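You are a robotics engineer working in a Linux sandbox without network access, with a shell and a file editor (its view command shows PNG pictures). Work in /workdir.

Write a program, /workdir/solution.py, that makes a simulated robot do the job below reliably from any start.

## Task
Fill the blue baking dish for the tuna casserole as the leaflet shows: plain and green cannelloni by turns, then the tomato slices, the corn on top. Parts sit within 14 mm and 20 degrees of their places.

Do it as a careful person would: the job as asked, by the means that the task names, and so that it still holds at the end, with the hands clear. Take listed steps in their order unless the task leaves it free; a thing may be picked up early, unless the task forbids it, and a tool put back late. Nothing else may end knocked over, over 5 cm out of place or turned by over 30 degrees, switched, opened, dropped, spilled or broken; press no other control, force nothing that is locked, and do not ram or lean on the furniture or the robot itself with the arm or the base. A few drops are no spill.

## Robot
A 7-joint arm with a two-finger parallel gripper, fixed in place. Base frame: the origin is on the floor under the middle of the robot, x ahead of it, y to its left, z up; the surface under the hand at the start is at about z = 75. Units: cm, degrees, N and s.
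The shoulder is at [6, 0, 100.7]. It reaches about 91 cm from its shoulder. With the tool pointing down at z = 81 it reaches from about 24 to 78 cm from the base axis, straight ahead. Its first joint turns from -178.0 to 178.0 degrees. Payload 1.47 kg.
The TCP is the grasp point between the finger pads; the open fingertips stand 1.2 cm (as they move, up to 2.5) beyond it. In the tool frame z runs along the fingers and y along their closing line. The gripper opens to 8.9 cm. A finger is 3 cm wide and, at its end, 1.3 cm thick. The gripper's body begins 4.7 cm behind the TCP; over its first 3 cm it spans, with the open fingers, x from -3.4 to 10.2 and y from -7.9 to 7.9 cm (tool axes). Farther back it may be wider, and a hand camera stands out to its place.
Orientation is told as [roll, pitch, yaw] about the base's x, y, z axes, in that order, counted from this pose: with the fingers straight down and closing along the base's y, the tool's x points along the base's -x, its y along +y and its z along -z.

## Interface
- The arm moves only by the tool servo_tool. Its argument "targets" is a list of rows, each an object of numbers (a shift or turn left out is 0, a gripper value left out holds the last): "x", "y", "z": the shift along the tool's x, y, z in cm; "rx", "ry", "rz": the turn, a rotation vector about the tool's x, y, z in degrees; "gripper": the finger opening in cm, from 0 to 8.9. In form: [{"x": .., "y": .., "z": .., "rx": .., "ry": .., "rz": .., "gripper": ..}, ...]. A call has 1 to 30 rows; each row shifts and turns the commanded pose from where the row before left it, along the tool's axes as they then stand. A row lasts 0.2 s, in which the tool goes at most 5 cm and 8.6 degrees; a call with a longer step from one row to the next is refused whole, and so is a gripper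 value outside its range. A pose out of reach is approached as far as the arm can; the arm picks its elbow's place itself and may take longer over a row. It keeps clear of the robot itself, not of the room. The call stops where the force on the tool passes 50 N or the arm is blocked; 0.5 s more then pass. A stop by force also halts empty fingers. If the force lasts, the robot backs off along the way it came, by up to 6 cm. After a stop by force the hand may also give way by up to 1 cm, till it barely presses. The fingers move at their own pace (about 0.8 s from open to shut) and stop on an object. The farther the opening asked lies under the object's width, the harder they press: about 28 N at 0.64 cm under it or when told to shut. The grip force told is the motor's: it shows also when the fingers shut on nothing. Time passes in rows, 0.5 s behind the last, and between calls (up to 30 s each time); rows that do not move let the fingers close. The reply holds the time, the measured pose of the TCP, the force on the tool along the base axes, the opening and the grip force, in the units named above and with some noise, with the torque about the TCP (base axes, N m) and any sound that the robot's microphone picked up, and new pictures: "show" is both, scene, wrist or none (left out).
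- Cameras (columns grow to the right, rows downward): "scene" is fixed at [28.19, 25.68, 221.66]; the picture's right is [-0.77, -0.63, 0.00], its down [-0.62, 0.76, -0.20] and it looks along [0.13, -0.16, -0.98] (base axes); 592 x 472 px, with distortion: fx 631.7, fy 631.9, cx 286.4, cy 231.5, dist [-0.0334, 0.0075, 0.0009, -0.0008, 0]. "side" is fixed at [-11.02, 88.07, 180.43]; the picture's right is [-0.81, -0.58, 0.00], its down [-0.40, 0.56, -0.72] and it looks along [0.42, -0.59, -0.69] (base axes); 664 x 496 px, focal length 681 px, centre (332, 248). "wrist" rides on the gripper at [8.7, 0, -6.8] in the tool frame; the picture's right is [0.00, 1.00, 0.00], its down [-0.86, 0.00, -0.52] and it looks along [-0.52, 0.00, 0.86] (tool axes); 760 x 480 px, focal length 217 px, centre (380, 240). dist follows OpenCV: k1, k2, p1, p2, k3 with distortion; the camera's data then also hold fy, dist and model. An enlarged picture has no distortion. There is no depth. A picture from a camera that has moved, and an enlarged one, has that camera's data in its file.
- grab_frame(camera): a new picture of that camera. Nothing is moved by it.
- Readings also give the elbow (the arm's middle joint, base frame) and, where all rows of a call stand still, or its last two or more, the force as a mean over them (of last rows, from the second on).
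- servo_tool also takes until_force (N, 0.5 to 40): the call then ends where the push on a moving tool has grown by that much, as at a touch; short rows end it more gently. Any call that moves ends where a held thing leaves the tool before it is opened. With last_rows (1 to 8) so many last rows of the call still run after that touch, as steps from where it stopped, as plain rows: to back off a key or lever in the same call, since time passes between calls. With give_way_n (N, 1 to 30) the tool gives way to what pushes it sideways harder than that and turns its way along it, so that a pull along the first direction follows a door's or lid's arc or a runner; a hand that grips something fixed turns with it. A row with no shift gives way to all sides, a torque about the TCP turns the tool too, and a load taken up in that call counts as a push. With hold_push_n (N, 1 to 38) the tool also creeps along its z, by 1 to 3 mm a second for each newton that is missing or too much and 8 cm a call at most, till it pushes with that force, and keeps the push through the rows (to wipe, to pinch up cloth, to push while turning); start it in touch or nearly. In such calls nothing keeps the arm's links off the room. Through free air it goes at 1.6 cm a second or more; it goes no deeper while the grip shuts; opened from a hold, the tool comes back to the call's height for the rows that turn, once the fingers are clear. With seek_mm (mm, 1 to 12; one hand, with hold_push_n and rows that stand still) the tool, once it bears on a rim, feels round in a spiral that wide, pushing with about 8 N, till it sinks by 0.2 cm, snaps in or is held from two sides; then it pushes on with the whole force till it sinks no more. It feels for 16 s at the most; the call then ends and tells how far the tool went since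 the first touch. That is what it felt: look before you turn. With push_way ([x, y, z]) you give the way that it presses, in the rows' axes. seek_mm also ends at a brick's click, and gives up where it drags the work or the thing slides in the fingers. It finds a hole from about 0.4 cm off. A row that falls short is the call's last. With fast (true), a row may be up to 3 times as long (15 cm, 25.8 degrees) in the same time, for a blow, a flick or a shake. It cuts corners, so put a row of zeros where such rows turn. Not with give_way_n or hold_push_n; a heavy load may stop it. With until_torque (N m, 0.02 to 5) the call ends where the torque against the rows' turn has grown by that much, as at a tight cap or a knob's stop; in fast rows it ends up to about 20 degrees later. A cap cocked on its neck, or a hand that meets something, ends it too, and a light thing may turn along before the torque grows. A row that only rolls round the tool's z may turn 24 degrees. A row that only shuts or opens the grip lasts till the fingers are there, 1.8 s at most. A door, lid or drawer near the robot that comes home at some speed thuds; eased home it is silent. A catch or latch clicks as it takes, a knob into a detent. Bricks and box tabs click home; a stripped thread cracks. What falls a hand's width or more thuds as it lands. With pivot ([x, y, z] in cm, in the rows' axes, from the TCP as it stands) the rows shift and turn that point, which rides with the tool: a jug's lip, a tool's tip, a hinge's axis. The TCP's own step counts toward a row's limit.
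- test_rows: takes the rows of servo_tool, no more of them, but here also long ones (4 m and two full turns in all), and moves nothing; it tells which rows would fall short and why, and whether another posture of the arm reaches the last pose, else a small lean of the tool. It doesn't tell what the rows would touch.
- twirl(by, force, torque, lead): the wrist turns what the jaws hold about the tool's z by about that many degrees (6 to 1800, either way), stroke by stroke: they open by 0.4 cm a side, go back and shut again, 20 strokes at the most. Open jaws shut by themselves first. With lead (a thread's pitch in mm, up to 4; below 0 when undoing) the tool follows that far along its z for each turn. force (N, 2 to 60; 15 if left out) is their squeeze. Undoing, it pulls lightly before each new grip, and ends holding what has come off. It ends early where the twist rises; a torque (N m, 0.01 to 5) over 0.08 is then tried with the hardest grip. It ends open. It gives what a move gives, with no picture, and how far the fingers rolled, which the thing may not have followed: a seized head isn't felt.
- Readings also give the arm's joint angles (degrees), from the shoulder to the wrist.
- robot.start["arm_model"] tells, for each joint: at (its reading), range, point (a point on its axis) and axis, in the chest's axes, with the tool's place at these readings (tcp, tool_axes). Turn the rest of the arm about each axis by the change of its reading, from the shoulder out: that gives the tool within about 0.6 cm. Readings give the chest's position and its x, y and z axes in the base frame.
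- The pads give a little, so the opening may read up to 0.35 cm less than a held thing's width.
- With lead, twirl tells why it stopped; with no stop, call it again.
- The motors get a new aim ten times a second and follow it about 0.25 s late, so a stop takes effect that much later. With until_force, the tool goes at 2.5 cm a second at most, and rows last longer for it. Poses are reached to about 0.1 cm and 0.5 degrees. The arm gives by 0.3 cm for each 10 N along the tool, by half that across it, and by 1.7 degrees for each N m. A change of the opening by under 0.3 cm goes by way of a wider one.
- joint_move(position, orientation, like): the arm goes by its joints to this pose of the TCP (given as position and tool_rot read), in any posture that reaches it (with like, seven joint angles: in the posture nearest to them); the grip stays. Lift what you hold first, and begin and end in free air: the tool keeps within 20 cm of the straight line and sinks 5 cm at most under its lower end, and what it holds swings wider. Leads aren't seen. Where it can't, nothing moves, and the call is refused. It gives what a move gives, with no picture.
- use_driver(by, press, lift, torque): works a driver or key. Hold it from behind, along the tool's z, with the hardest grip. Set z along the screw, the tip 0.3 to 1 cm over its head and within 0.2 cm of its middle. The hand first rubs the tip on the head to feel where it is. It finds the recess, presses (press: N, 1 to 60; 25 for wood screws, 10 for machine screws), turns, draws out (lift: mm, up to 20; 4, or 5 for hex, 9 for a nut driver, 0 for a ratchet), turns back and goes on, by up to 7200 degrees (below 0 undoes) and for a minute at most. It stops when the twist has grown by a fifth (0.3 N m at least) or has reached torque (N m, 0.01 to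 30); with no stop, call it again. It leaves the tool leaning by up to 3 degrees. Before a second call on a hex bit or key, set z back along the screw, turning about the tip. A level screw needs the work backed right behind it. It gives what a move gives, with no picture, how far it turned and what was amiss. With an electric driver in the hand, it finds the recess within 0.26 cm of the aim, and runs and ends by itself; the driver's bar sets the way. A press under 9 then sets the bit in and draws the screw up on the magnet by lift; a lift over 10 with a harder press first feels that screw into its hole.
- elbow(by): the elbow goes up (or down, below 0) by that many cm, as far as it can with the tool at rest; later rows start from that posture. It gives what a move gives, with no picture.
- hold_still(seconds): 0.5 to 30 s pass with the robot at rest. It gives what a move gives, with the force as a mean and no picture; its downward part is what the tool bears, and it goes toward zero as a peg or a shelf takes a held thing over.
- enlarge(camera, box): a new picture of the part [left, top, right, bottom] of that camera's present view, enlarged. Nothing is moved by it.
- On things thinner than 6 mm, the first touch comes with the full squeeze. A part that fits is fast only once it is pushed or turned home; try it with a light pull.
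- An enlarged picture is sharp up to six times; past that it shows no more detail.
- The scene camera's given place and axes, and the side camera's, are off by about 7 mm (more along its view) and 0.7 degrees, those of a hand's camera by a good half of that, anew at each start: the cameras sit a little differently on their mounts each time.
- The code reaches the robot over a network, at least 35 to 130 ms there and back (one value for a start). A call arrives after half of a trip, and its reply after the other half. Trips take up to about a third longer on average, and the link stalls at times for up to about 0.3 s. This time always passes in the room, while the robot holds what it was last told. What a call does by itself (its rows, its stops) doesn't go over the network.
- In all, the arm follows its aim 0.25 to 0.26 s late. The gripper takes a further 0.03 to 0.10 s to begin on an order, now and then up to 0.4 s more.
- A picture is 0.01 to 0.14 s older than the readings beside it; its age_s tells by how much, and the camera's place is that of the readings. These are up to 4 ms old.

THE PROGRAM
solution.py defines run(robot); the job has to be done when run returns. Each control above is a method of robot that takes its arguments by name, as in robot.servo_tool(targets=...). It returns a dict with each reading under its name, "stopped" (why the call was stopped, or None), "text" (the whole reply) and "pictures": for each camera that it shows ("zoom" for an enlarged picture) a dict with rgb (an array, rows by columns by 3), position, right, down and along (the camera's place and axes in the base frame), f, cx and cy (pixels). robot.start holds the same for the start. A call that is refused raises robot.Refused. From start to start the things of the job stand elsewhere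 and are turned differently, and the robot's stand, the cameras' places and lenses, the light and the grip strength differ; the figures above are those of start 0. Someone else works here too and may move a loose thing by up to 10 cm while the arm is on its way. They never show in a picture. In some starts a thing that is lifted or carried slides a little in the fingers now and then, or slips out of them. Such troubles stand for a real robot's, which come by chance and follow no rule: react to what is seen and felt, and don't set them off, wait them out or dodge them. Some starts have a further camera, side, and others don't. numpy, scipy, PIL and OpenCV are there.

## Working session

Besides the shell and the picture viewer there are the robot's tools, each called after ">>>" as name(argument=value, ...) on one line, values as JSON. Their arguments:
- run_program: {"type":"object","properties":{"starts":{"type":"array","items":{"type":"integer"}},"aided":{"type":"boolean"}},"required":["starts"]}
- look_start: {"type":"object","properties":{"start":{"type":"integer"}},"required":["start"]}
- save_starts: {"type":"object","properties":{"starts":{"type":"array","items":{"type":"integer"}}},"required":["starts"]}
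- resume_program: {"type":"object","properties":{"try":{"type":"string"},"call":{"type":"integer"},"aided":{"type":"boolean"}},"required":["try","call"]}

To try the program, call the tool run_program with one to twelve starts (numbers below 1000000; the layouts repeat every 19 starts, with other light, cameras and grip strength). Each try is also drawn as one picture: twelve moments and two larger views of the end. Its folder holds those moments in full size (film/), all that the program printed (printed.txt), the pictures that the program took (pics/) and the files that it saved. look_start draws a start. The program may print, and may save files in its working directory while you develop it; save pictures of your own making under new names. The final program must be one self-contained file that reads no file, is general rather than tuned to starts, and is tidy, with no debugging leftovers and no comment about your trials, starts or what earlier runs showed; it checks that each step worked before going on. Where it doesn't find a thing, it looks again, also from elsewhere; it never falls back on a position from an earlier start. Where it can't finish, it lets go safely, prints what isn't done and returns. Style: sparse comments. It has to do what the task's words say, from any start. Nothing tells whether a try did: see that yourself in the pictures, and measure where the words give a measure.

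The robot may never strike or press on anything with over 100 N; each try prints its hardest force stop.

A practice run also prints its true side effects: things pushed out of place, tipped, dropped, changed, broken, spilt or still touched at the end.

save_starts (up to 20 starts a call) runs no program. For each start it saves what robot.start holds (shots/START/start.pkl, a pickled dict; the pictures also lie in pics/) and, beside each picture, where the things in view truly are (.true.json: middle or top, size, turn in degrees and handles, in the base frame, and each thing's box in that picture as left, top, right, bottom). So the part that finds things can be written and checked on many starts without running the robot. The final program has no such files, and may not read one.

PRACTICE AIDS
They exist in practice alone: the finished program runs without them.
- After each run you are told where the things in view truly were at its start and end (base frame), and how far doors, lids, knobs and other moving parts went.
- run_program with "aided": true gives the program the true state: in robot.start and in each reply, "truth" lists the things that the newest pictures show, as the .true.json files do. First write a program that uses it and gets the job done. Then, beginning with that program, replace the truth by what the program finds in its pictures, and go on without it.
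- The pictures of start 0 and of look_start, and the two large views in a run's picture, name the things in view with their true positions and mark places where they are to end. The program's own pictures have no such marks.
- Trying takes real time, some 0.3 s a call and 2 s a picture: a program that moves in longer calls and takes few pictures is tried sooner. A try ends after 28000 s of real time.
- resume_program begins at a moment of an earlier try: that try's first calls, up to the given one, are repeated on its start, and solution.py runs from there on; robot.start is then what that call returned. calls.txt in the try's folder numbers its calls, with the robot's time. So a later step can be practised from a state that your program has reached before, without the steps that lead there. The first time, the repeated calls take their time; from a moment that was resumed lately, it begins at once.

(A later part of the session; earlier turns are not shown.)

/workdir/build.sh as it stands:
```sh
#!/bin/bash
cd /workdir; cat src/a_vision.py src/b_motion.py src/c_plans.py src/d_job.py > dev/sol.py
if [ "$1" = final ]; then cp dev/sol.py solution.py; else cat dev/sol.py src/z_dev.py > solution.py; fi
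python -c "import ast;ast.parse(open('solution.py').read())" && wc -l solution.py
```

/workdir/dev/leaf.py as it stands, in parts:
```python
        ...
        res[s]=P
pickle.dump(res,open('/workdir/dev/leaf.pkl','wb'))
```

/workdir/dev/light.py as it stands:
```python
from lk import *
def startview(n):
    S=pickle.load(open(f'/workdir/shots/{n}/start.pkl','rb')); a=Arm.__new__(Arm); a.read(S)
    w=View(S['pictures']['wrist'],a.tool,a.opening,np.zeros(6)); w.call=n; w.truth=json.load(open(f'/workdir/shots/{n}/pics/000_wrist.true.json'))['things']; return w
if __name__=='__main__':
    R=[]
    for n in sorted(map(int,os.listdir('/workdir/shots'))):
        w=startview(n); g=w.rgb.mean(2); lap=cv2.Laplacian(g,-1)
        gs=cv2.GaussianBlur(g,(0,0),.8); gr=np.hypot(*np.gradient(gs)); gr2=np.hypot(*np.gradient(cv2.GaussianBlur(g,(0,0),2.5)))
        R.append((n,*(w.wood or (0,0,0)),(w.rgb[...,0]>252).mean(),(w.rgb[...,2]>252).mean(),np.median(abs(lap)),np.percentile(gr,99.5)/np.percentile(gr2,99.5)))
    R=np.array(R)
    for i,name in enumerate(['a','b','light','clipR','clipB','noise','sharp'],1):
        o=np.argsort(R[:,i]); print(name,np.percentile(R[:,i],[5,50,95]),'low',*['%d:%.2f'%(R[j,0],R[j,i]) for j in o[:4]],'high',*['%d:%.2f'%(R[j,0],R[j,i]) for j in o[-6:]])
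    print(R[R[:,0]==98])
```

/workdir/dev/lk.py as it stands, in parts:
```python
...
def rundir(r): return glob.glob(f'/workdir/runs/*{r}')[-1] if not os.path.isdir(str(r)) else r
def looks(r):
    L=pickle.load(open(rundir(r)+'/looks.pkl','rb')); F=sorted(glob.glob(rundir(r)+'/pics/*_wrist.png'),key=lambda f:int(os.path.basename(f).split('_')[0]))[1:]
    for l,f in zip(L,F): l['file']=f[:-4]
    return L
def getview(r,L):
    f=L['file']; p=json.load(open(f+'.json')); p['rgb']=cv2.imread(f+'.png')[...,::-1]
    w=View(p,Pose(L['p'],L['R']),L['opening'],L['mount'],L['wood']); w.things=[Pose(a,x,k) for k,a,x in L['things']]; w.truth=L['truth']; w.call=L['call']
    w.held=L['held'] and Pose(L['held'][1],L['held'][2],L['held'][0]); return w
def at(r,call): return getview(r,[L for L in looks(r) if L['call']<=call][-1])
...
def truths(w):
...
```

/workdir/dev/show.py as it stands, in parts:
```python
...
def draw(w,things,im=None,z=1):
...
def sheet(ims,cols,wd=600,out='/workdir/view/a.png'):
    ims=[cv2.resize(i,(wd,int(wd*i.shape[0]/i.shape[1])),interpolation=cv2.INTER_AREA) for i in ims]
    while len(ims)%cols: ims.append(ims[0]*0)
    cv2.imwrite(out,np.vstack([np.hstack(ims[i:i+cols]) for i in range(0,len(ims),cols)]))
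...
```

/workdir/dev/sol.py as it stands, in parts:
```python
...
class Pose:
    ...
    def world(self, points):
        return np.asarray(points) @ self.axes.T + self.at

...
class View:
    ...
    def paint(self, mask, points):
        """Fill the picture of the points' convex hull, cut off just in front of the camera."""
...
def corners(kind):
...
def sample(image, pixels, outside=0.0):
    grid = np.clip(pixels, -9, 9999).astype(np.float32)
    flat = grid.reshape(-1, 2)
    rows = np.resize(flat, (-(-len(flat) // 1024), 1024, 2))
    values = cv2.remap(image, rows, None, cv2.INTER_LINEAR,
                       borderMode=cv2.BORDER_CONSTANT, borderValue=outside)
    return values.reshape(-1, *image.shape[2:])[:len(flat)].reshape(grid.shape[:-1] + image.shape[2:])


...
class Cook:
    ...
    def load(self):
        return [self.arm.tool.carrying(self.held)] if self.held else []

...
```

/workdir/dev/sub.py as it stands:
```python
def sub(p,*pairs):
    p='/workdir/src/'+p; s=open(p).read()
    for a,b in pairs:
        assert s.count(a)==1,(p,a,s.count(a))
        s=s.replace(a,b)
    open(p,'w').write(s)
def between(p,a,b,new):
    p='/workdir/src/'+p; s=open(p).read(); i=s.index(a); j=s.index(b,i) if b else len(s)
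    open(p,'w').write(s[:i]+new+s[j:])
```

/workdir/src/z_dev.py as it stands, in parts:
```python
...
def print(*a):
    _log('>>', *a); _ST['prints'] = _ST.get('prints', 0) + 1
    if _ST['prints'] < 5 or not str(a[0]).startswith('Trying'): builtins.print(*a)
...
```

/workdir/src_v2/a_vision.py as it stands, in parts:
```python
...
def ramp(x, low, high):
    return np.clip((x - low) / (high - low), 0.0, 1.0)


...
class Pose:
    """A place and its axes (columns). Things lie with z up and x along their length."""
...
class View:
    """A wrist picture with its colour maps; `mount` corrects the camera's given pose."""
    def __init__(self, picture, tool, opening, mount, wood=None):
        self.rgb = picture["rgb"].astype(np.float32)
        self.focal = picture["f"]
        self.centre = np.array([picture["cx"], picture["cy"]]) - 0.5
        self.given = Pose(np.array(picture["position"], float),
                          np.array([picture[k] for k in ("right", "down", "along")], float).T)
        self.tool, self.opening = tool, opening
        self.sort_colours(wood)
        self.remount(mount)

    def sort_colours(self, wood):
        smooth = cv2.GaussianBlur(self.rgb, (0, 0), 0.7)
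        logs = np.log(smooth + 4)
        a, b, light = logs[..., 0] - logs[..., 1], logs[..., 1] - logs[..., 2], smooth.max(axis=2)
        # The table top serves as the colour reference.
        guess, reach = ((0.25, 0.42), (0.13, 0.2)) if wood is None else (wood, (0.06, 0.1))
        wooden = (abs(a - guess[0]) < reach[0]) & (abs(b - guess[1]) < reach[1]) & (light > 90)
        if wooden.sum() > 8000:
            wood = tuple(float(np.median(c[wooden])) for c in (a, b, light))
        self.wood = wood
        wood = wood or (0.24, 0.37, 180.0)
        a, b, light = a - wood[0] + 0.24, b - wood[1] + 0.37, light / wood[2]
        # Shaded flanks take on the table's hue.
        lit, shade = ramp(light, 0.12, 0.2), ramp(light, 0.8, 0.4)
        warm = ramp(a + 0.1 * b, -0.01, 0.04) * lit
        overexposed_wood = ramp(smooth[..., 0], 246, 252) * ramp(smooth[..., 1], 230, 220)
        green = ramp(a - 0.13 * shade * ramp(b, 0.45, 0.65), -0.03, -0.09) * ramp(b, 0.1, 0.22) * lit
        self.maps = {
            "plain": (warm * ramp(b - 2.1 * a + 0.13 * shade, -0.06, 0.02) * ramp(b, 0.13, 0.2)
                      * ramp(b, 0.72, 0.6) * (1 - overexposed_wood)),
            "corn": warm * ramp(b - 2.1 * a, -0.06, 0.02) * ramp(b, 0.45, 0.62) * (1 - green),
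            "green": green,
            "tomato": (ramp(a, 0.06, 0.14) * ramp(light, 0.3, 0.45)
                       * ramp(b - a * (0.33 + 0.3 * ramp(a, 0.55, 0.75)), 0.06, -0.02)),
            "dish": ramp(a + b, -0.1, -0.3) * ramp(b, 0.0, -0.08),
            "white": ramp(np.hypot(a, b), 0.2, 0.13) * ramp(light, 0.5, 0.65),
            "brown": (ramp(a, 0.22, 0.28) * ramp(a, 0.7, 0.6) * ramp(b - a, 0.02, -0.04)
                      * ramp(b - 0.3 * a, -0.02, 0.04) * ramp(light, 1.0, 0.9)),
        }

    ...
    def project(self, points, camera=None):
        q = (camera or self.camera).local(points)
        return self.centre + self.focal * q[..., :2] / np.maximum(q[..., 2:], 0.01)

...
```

View /workdir/view/a.png

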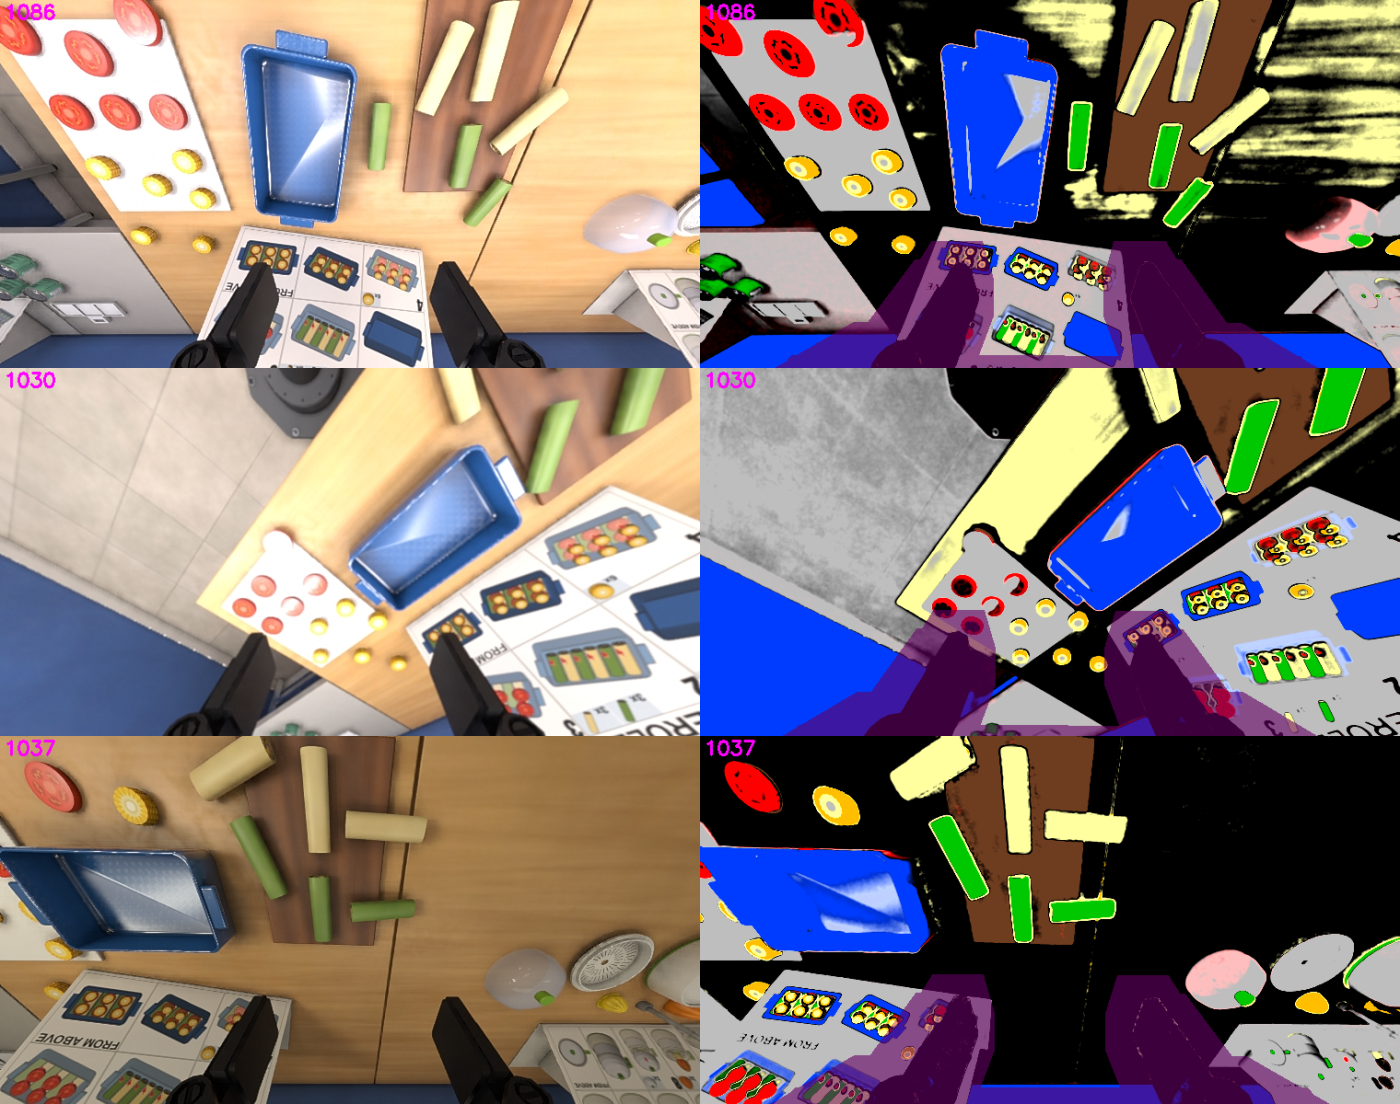

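```bash
cd /workdir/dev && cat > /tmp/q.py <<'EOF'
import sys; sys.path.insert(0,'/workdir/dev')
from lk import *
for r in ('014_start98','013_start80'):
    Ls=looks(r)[:26]
    print(r,*['%d:%.0f/%.0f/%.0f'%(L['call'],(im:=cv2.imread(L['file']+'.png')).mean(),L['wood'][2],im[440:,330:430,1].mean()) for L in Ls])
print(json.load(open(Ls[0]['file']+'.json')).keys())
EOF
python /tmp/q.py
cat > /tmp/e.py <<'EOF'
import sys; sys.path.insert(0,'/workdir/dev')
from sub import *
sub('a_vision.py',
 ("""    rows = np.resize(flat, (-(-len(flat) // 1024), 1024, 2))
""","""    rows = np.resize(flat, (len(flat) // 1024 + 1, 1024, 2))
"""))
EOF
python /tmp/e.py; cd ..; ./build.sh; cd dev; python -c "
from sol import *
print(sample(np.ones((5,5),np.float32),np.zeros((0,3,2))).shape, sample(np.ones((5,5,3),np.float32),np.zeros((0,3,2))).shape)"; ./lg.sh start100 | tail -32 | grep -v '\^\|~' | cut -c1-150
```

```text
014_start98 4:129/210/183 6:138/232/214 8:142/226/193 10:157/235/235 12:128/240/198 14:125/232/167 16:118/202/156 18:123/219/166 20:142/227/193 22:145/220/216 24:129/217/199 26:138/234/161 28:122/229/190 30:126/194/150 32:133/220/204 34:152/218/203 36:120/220/201 38:117/209/157 40:131/218/168 42:134/205/162 56:120/215/163 59:114/205/159 62:128/209/168 65:126/227/156 67:120/216/163 69:120/204/147
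013_start80 4:125/191/171 6:127/212/178 8:120/188/156 10:136/205/197 12:109/208/149 14:134/233/153 16:108/190/123 18:101/193/132 20:111/206/131 22:107/195/126 30:109/213/142 37:99/189/129 39:111/185/126 41:116/200/137 49:96/187/123 56:104/200/136 58:100/191/128 60:93/185/124 68:106/196/133 75:103/195/134 77:110/187/124 79:110/190/127 87:111/199/132 94:113/212/147 96:118/211/158 98:114/212/148
dict_keys(['position', 'right', 'down', 'along', 'f', 'cx', 'cy', 'age_s'])
1601 solution.py
(0, 3) (0, 3, 3)
 File "solution.py", line 1235, in sight
 seen = [other for other in self.take_stock(view, part.at, 17.0, inside) if other.kind == part.kind]
 File "solution.py", line 1175, in take_stock
 found = self.parts_in_dish(view) if inside else self.parts_on_table(view, middle, radius)
 File "solution.py", line 1166, in parts_in_dish
 high = [part for part in find_parts(view, kind, self.dish.at, 19.0, TABLE + DISH_RIM - 1, [self.leaflet])
 File "solution.py", line 518, in find_parts
 part, share = fit_unsure(guess.moved(UP * -0.2 * height), view, covers)
 File "solution.py", line 412, in fit_unsure
 other = max((fit_part(start, [view], covers) for start in starts), key=lambda result: result[1])
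 File "solution.py", line 412, in <genexpr>
 other = max((fit_part(start, [view], covers) for start in starts), key=lambda result: result[1])
 File "solution.py", line 388, in fit_part
 part, share = fit(part, views, (2, 2, 1, *swing), covers, **options)
 File "solution.py", line 364, in fit
 edges = [find_edges(view, pose, mask, reach) for view, mask in zip(views, masks)]
 File "solution.py", line 324, in find_edges
 clear = sample(hidden, pixels[:, None] + normals[:, None] * np.array([[-3], [0], [3]]), 1.0)
 File "solution.py", line 269, in sample
 values = cv2.remap(image, rows, None, cv2.INTER_LINEAR,
 borderMode=cv2.BORDER_CONSTANT, borderValue=outside)
cv2.error: OpenCV(4.12.0) /io/opencv/modules/imgproc/src/imgwarp.cpp:1703: error: (-215:Assertion failed) !_map1.empty() in function 'remap'


 218 #108 END cpu 70
```

```bash
cd /workdir/dev && cat > /tmp/q.py <<'EOF'
import sys; sys.path.insert(0,'/workdir/dev')
from light import *
S=pickle.load(open('/workdir/runs/014_start98/studies.pkl','rb'))+pickle.load(open('/workdir/runs/014_start96/studies.pkl','rb'))[:3]
for s in S[-6:]:
    v=s['views'][0]; a=cv2.imdecode(v['pic']['jpg'],1); z=cv2.imdecode(v['zoom']['jpg'],1); Z=v['zoom']; P=v['pic']
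    R=lambda p: np.array([p[k] for k in('right','down','along')]).T
    K=lambda p: np.array([[p['f'],0,p['cx']-.5],[0,p['f'],p['cy']-.5],[0,0,1]])
    aw=cv2.warpPerspective(a,K(Z)@R(Z).T@R(P)@np.linalg.inv(K(P)),z.shape[1::-1])
    print(z.shape,Z['f'],Z['cx'],Z['cy'],np.abs(R(Z)-R(P)).max(),aw.mean((0,1)),z.mean((0,1)))
cv2.imwrite('/workdir/view/a.png',np.hstack([aw,z]))
import matplotlib
EOF
python /tmp/q.py 2>&1 | tail -9
```

```text
(480, 760, 3) 369.3 380.9 382.0 0.00030000000000002247 [ 89.17  96.84 117.57] [104.2  112.04 132.39]
(480, 760, 3) 368.4 369.8 387.6 0.00020000000000000573 [100.56 113.6  134.33] [ 96.73 108.25 128.83]
(480, 760, 3) 338.9 377.7 374.5 0.00030000000000002247 [105.25  99.72  96.85] [109.45 103.66 100.56]
(480, 760, 3) 335.5 378.5 370.7 0.0002000000000000001 [100.81 104.64 106.01] [93.63 97.09 98.2 ]
(480, 760, 3) 334.1 376.9 369.2 0.00020000000000003348 [ 97.54 101.39 102.76] [104.52 108.12 109.02]
Traceback (most recent call last):
  File "/tmp/q.py", line 11, in <module>
    import matplotlib
ModuleNotFoundError: No module named 'matplotlib'
```

View /workdir/view/a.png

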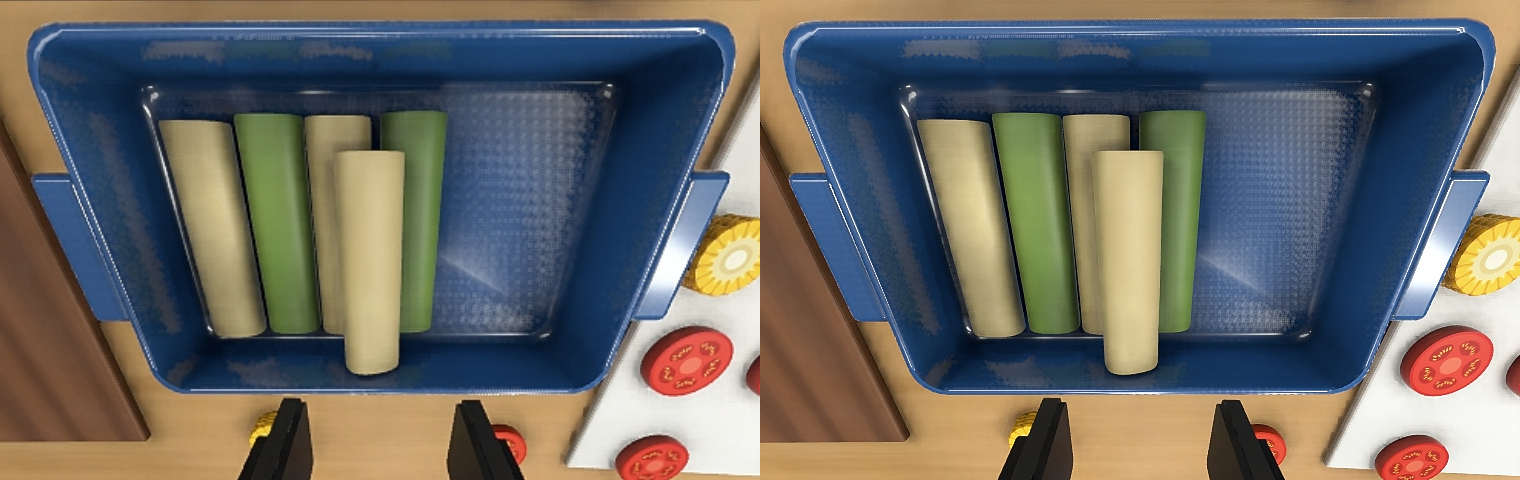

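```bash
cd /workdir/dev && cat > clip.py <<'EOF'
from light import *
def wood_ref(sm):
    l=np.log(sm+4); a,b=l[...,0]-l[...,1],l[...,1]-l[...,2]
    m=(abs(a-.25)<.13)&(abs(b-.42)<.2)&(sm[...,0]>90); u=m&(sm[...,0]<245)
    return a,b,np.median(a[u]),np.median(b[u]),np.median(sm[...,1][m])
V=[startview(n) for n in sorted(map(int,os.listdir('/workdir/shots')))]+[getview(0,L) for L in looks('014_start98')[:17]]
out=[]
for w in V:
    sm=cv2.GaussianBlur(w.rgb,(0,0),.7); a,b,wa,wb,wg=wood_ref(sm); a=a-wa+.24; b=b-wb+.37
    P=np.zeros_like(a); A=np.zeros_like(a)
    for t in truths(w):
        if t.kind=='plain': w.paint(P,t.world(corners('plain')*(.7,.3,1)))
        w.paint(A,t.world(corners(t.kind)*1.5))
    T=np.zeros_like(a)
    for t in truths(w):
        if t.kind=='plain': w.paint(T,t.world(corners('plain')*(2,6,1)))
    clip=(sm[...,0]>251)&(w.hand<.5); p=(P>0)&clip; q=(T>0)&(A==0)&clip&(b>.17)
    if p.sum()>150 or q.sum()>1500:
        f=lambda m: ('n%d a%s b%s G%s'%(m.sum(),np.percentile(a[m],[10,90]).round(2),np.percentile(b[m],[10,90]).round(2),np.percentile(sm[...,1][m],[10,90]).astype(int))) if m.sum()>100 else '-'
        print(w.call,'%.2f %.2f %.0f'%(wa,wb,wg),'P',f(p),'| W',f(q))
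EOF
python clip.py | sed -E 's/ +/ /g'
```

```text
0 0.27 0.40 168 P n1348 a[0.02 0.08] b[0.26 0.3 ] G[229 243] | W -
5 0.17 0.34 193 P n1016 a[0.07 0.09] b[0.19 0.3 ] G[246 254] | W n214 a[0.21 0.23] b[0.31 0.36] G[212 219]
7 0.21 0.37 181 P n1013 a[0.03 0.04] b[0.22 0.29] G[252 254] | W -
8 0.27 0.38 191 P n1009 a[-0.03 0.05] b[0.25 0.32] G[234 254] | W n10384 a[0.18 0.24] b[0.33 0.4 ] G[193 205]
9 0.21 0.34 184 P n337 a[0.03 0.09] b[0.22 0.31] G[239 253] | W -
11 0.19 0.33 171 P n223 a[0.04 0.06] b[0.21 0.25] G[248 254] | W -
98 0.35 0.45 165 P n1341 a[-0.08 0.05] b[0.25 0.29] G[215 246] | W n1360 a[0.2 0.24] b[0.33 0.38] G[177 185]
1005 0.22 0.36 174 P n1629 a[0.02 0.04] b[0.15 0.26] G[248 254] | W -
1015 0.25 0.37 160 P n283 a[0.08 0.11] b[0.29 0.3 ] G[224 232] | W -
1017 0.26 0.34 159 P n977 a[0.06 0.09] b[0.27 0.32] G[226 236] | W -
1018 0.32 0.40 152 P n667 a[0.04 0.08] b[0.24 0.29] G[215 225] | W -
1022 0.28 0.36 155 P n669 a[0.05 0.08] b[0.26 0.3 ] G[223 234] | W -
1030 0.25 0.34 192 P n721 a[-0.01 0.01] b[0.21 0.32] G[249 254] | W n4932 a[0.07 0.19] b[0.37 0.4 ] G[207 235]
1034 0.24 0.33 174 P n985 a[0.01 0.09] b[0.25 0.32] G[233 254] | W -
1040 0.24 0.38 170 P n1006 a[-0. 0.07] b[0.2 0.28] G[235 254] | W -
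1041 0.29 0.43 173 P n737 a[0.05 0.07] b[0.24 0.27] G[223 229] | W n473 a[0.17 0.18] b[0.26 0.29] G[197 201]
1046 0.20 0.34 166 P n335 a[0.04 0.08] b[0.25 0.29] G[242 253] | W -
1048 0.21 0.28 174 P n558 a[0.07 0.08] b[0.26 0.28] G[240 245] | W -
1053 0.24 0.39 160 P n1234 a[0.07 0.09] b[0.25 0.29] G[230 238] | W -
1058 0.28 0.36 166 P n1263 a[0.02 0.08] b[0.22 0.29] G[223 240] | W -
1062 0.24 0.37 178 P n2078 a[0.01 0.07] b[0.28 0.31] G[235 251] | W -
1063 0.24 0.35 181 P n1242 a[0.02 0.09] b[0.24 0.31] G[231 249] | W n5490 a[0.18 0.22] b[0.28 0.35] G[200 209]
1070 0.28 0.43 158 P n1058 a[0.03 0.06] b[0.24 0.28] G[230 238] | W -
1075 0.29 0.41 178 P n1265 a[-0.05 0.06] b[0.21 0.3 ] G[226 254] | W n3419 a[0.17 0.22] b[0.32 0.38] G[191 202]
1086 0.26 0.33 202 P n2465 a[-0.02 -0.01] b[0.11 0.27] G[252 254] | W n9709 a[0.08 0.18] b[0.33 0.39] G[209 230]
1089 0.26 0.37 171 P n1408 a[-0.02 0.04] b[0.26 0.3 ] G[239 254] | W n2391 a[0.21 0.24] b[0.33 0.4 ] G[194 200]
1093 0.21 0.28 162 P n836 a[0.04 0.07] b[0.24 0.3 ] G[244 253] | W -
1095 0.29 0.44 184 P n352 a[-0.03 0.06] b[0.27 0.3 ] G[226 250] | W n5090 a[0.16 0.22] b[0.35 0.41] G[193 206]
4 0.35 0.45 147 P n438 a[0.05 0.1 ] b[0.27 0.3 ] G[204 217] | W -
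6 0.35 0.44 163 P n721 a[-0.09 0.02] b[0.26 0.31] G[222 249] | W n2270 a[0.18 0.24] b[0.33 0.39] G[176 189]
8 0.35 0.44 160 P n298 a[0.01 0.05] b[0.27 0.3 ] G[217 225] | W -
12 0.34 0.42 169 P n1184 a[-0.01 0.09] b[0.29 0.33] G[207 231] | W n113 a[0.21 0.25] b[0.37 0.4 ] G[176 185]
14 0.34 0.43 164 P n2183 a[0.01 0.11] b[0.29 0.32] G[203 225] | W -
20 0.35 0.45 160 P n385 a[-0.06 0.05] b[0.26 0.3 ] G[217 242] | W n234 a[0.21 0.24] b[0.36 0.4 ] G[175 183]
24 0.35 0.45 152 P n626 a[-0.02 0.08] b[0.25 0.3 ] G[210 231] | W -
26 0.35 0.43 165 P n605 a[0.02 0.1 ] b[0.28 0.31] G[205 224] | W -
28 0.35 0.45 161 P n1420 a[-0.05 0.06] b[0.24 0.29] G[213 238] | W n391 a[0.22 0.23] b[0.31 0.36] G[177 181]
32 0.35 0.44 157 P n477 a[-0.08 0.04] b[0.26 0.3 ] G[217 246] | W n1012 a[0.21 0.24] b[0.33 0.38] G[176 183]
36 0.35 0.44 158 P n746 a[-0.05 0.06] b[0.23 0.29] G[213 241] | W n901 a[0.11 0.21] b[0.21 0.32] G[183 203]
```

```bash
cd /workdir/dev && cat > /tmp/e.py <<'EOF'
import sys; sys.path.insert(0,'/workdir/dev')
from sub import *
sub('a_vision.py',
 ("""        # The table top serves as the colour reference.
""","""        full_red, full_green, full_blue = np.moveaxis(ramp(smooth, 244, 251), 2, 0)
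        # The table top serves as the colour reference.
"""),
 ("""        wooden = (abs(a - guess[0]) < reach[0]) & (abs(b - guess[1]) < reach[1]) & (light > 90)
""","""        wooden = (abs(a - guess[0]) < reach[0]) & (abs(b - guess[1]) < reach[1]) & (light > 90) & (full_red == 0)
"""),
 ("""        # Shaded flanks take on the table's hue.
""","""        # An overexposed channel is restored as for white, pasta, wood or corn, whichever the rest suggests.
        b *= 1 - full_green * full_blue
        a += full_red * np.maximum(np.interp(b, (0.05, 0.15, 0.32, 0.35, 0.42, 0.48), (0, 0.08, 0.08, 0.24, 0.24, 0.12)) - a, 0)
        b += full_green * 0.1 * ramp(b, 0.04, 0.1)
        # Shaded flanks take on the table's hue.
"""),
 ("""        overexposed_wood = ramp(smooth[..., 0], 246, 252) * ramp(smooth[..., 1], 230, 220)
""",""),
 ("""            "plain": (warm * ramp(b - 2.1 * a + 0.13 * shade, -0.06, 0.02) * ramp(b, 0.13, 0.2)
                      * ramp(b, 0.72, 0.6) * (1 - overexposed_wood)),
""","""            "plain": warm * ramp(b - 2.1 * a + 0.13 * shade, -0.06, 0.02) * ramp(b, 0.13, 0.2) * ramp(b, 0.72, 0.6),
"""))
EOF
python /tmp/e.py; cd ..; ./build.sh; cd dev; cat > /tmp/q.py <<'EOF'
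import sys; sys.path.insert(0,'/workdir/dev')
from light import *
W=[startview(n) for n in (1086,1030,8,1075)]+[at('014_start98',6),at('014_start98',32)]
print([np.round(w.wood,2) for w in W])
sheet([draw(w,[],1,True,(0,0,760,400)) for w in W],3,560)
EOF
python /tmp/q.py
```

```text
1604 solution.py
[array([  0.26,   0.33, 205.6 ]), array([  0.25,   0.34, 214.42]), array([  0.27,   0.38, 205.72]), array([  0.29,   0.41, 206.69]), array([  0.35,   0.45, 228.77]), array([  0.35,   0.45, 214.42])]
```

View /workdir/view/a.png

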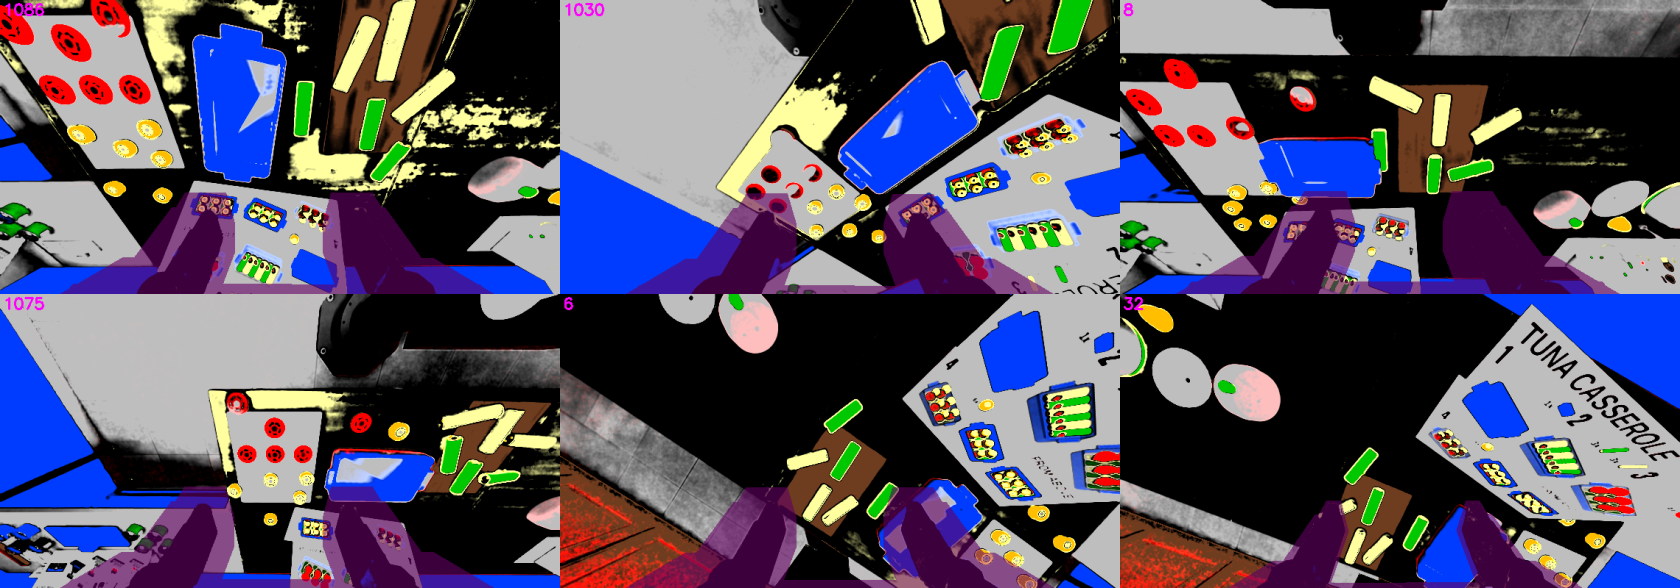

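```bash
cd /workdir/dev && cat > /tmp/e.py <<'EOF'
import sys; sys.path.insert(0,'/workdir/dev')
from sub import *
between('a_vision.py',"    def sort_colours(self, wood):","        # Shaded flanks take","""    def hues(self, wood):
        \"\"\"Log ratios of red to green and green to blue, and the brightness, against the table top's.\"\"\"
        smooth = cv2.GaussianBlur(self.rgb, (0, 0), 0.7)
        logs = np.log(smooth + 4)
        a, b, light = logs[..., 0] - logs[..., 1], logs[..., 1] - logs[..., 2], smooth.max(axis=2)
        full_red, full_green, full_blue = np.moveaxis(ramp(smooth, 244, 251), 2, 0)
        guess, reach = ((0.25, 0.42), (0.13, 0.2)) if wood is None else (wood, (0.06, 0.1))
        wooden = (abs(a - guess[0]) < reach[0]) & (abs(b - guess[1]) < reach[1]) & (light > 90)
        sound = wooden & (full_red == 0)
        if sound.sum() > 8000:
            wood = float(np.median(a[sound])), float(np.median(b[sound])), float(np.median(light[wooden]))
        self.wood = wood
        wood = wood or (0.24, 0.37, 180.0)
        a, b, light = a - wood[0] + 0.24, (b - wood[1] + 0.37) * (1 - full_green * full_blue), light / wood[2]
        # An overexposed channel is restored as for white, pasta or wood, whichever the others suggest.
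        dull = ramp(smooth[..., 1] * np.exp(wood[0]) / wood[2], 1.25, 1.19) * ramp(b, 0.1, 0.2)
        woody = np.maximum(dull, ramp(b, 0.32, 0.35) * ramp(b, 0.48, 0.42)) * (1 - full_green)
        a += full_red * np.maximum(0.08 * ramp(b, 0.05, 0.15) + 0.16 * woody - a, 0)
        return a, b + full_green * 0.1 * ramp(b, 0.04, 0.1), light

    def sort_colours(self, a, b, light):
""")
sub('a_vision.py',("        self.sort_colours(wood)\n","        self.sort_colours(*self.hues(wood))\n"))
EOF
python /tmp/e.py; cd ..; ./build.sh; cd dev; python /tmp/q.py
```

```text
1608 solution.py
[array([  0.26,   0.33, 253.87]), array([  0.25,   0.34, 241.51]), array([  0.27,   0.38, 249.68]), array([  0.29,   0.41, 235.83]), array([  0.35,   0.45, 232.42]), array([  0.35,   0.45, 220.11])]
```

View /workdir/view/a.png

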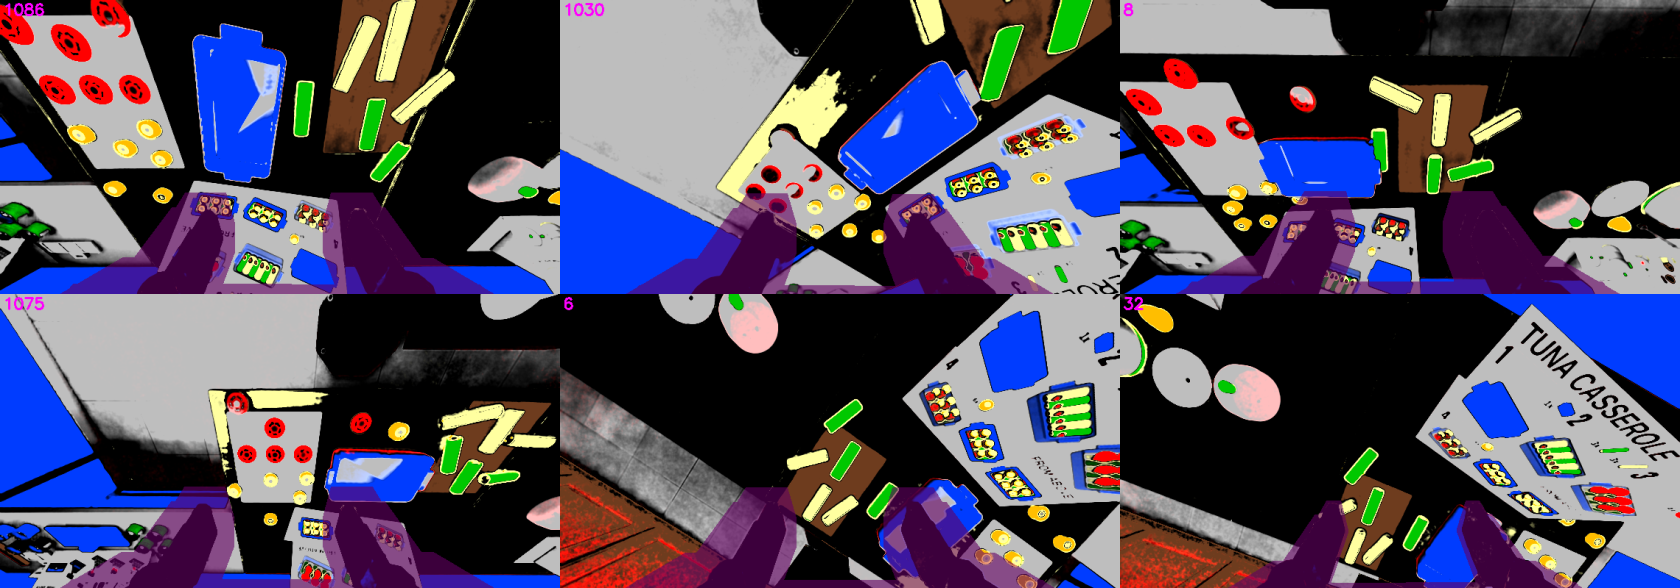

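```bash
cd /workdir/dev && cat > /tmp/e.py <<'EOF'
import sys; sys.path.insert(0,'/workdir/dev')
from sub import *
sub('a_vision.py',("""        woody = np.maximum(dull, ramp(b, 0.32, 0.35) * ramp(b, 0.48, 0.42)) * (1 - full_green)
""","""        woody = np.maximum(dull, ramp(b, 0.32, 0.35) * ramp(b, 0.48, 0.42)) * full_red * (1 - full_green)
        woody = cv2.morphologyEx(woody, cv2.MORPH_OPEN, np.ones((5, 5), np.uint8))
"""))
EOF
python /tmp/e.py; cd ..; ./build.sh; cd dev; cat > stu.py <<'EOF'
from lk import *
@functools.cache
def studies(r): return pickle.load(open(rundir(r)+'/studies.pkl','rb'))
def sview(v,zoom=False):
    p=dict(v['zoom' if zoom and 'zoom' in v else 'pic']); p['rgb']=cv2.imdecode(p['jpg'],1)[...,::-1]
    w=View(p,Pose(v['p'],v['R']),v['opening'],v['mount'],v['wood']); w.truth=v['truth']; w.call=0; return w
def crop(w,dish):
    px=w.project(dish.world(corners('dish'))); c=(px.min(0)+px.max(0))/2; h=int(min(240,max(np.ptp(px,axis=0)/(1.58,1))/2+5)); wd=int(h*1.58)
    c=np.clip(c,(wd,h),(760-wd,480-h)).astype(int); return (c[0]-wd,c[1]-h,c[0]+wd,c[1]+h)
ALL=[(r,i) for r in sorted(os.path.basename(os.path.dirname(f)) for f in glob.glob('/workdir/runs/*/studies.pkl')) for i in range(len(studies(r)))]
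if __name__=='__main__':
    ims=[]
    for n,(r,i) in enumerate(ALL):
        s=studies(r)[i]; w=sview(s['views'][0],True); w.call=n
        if s['why']!='retry': ims.append(draw(w,[],1,False,crop(w,Pose(*s['dish'],'dish'))))
    print(len(ALL),len(ims)); sheet(ims,7,270)
EOF
python stu.py
```

```text
1609 solution.py
65 27
```

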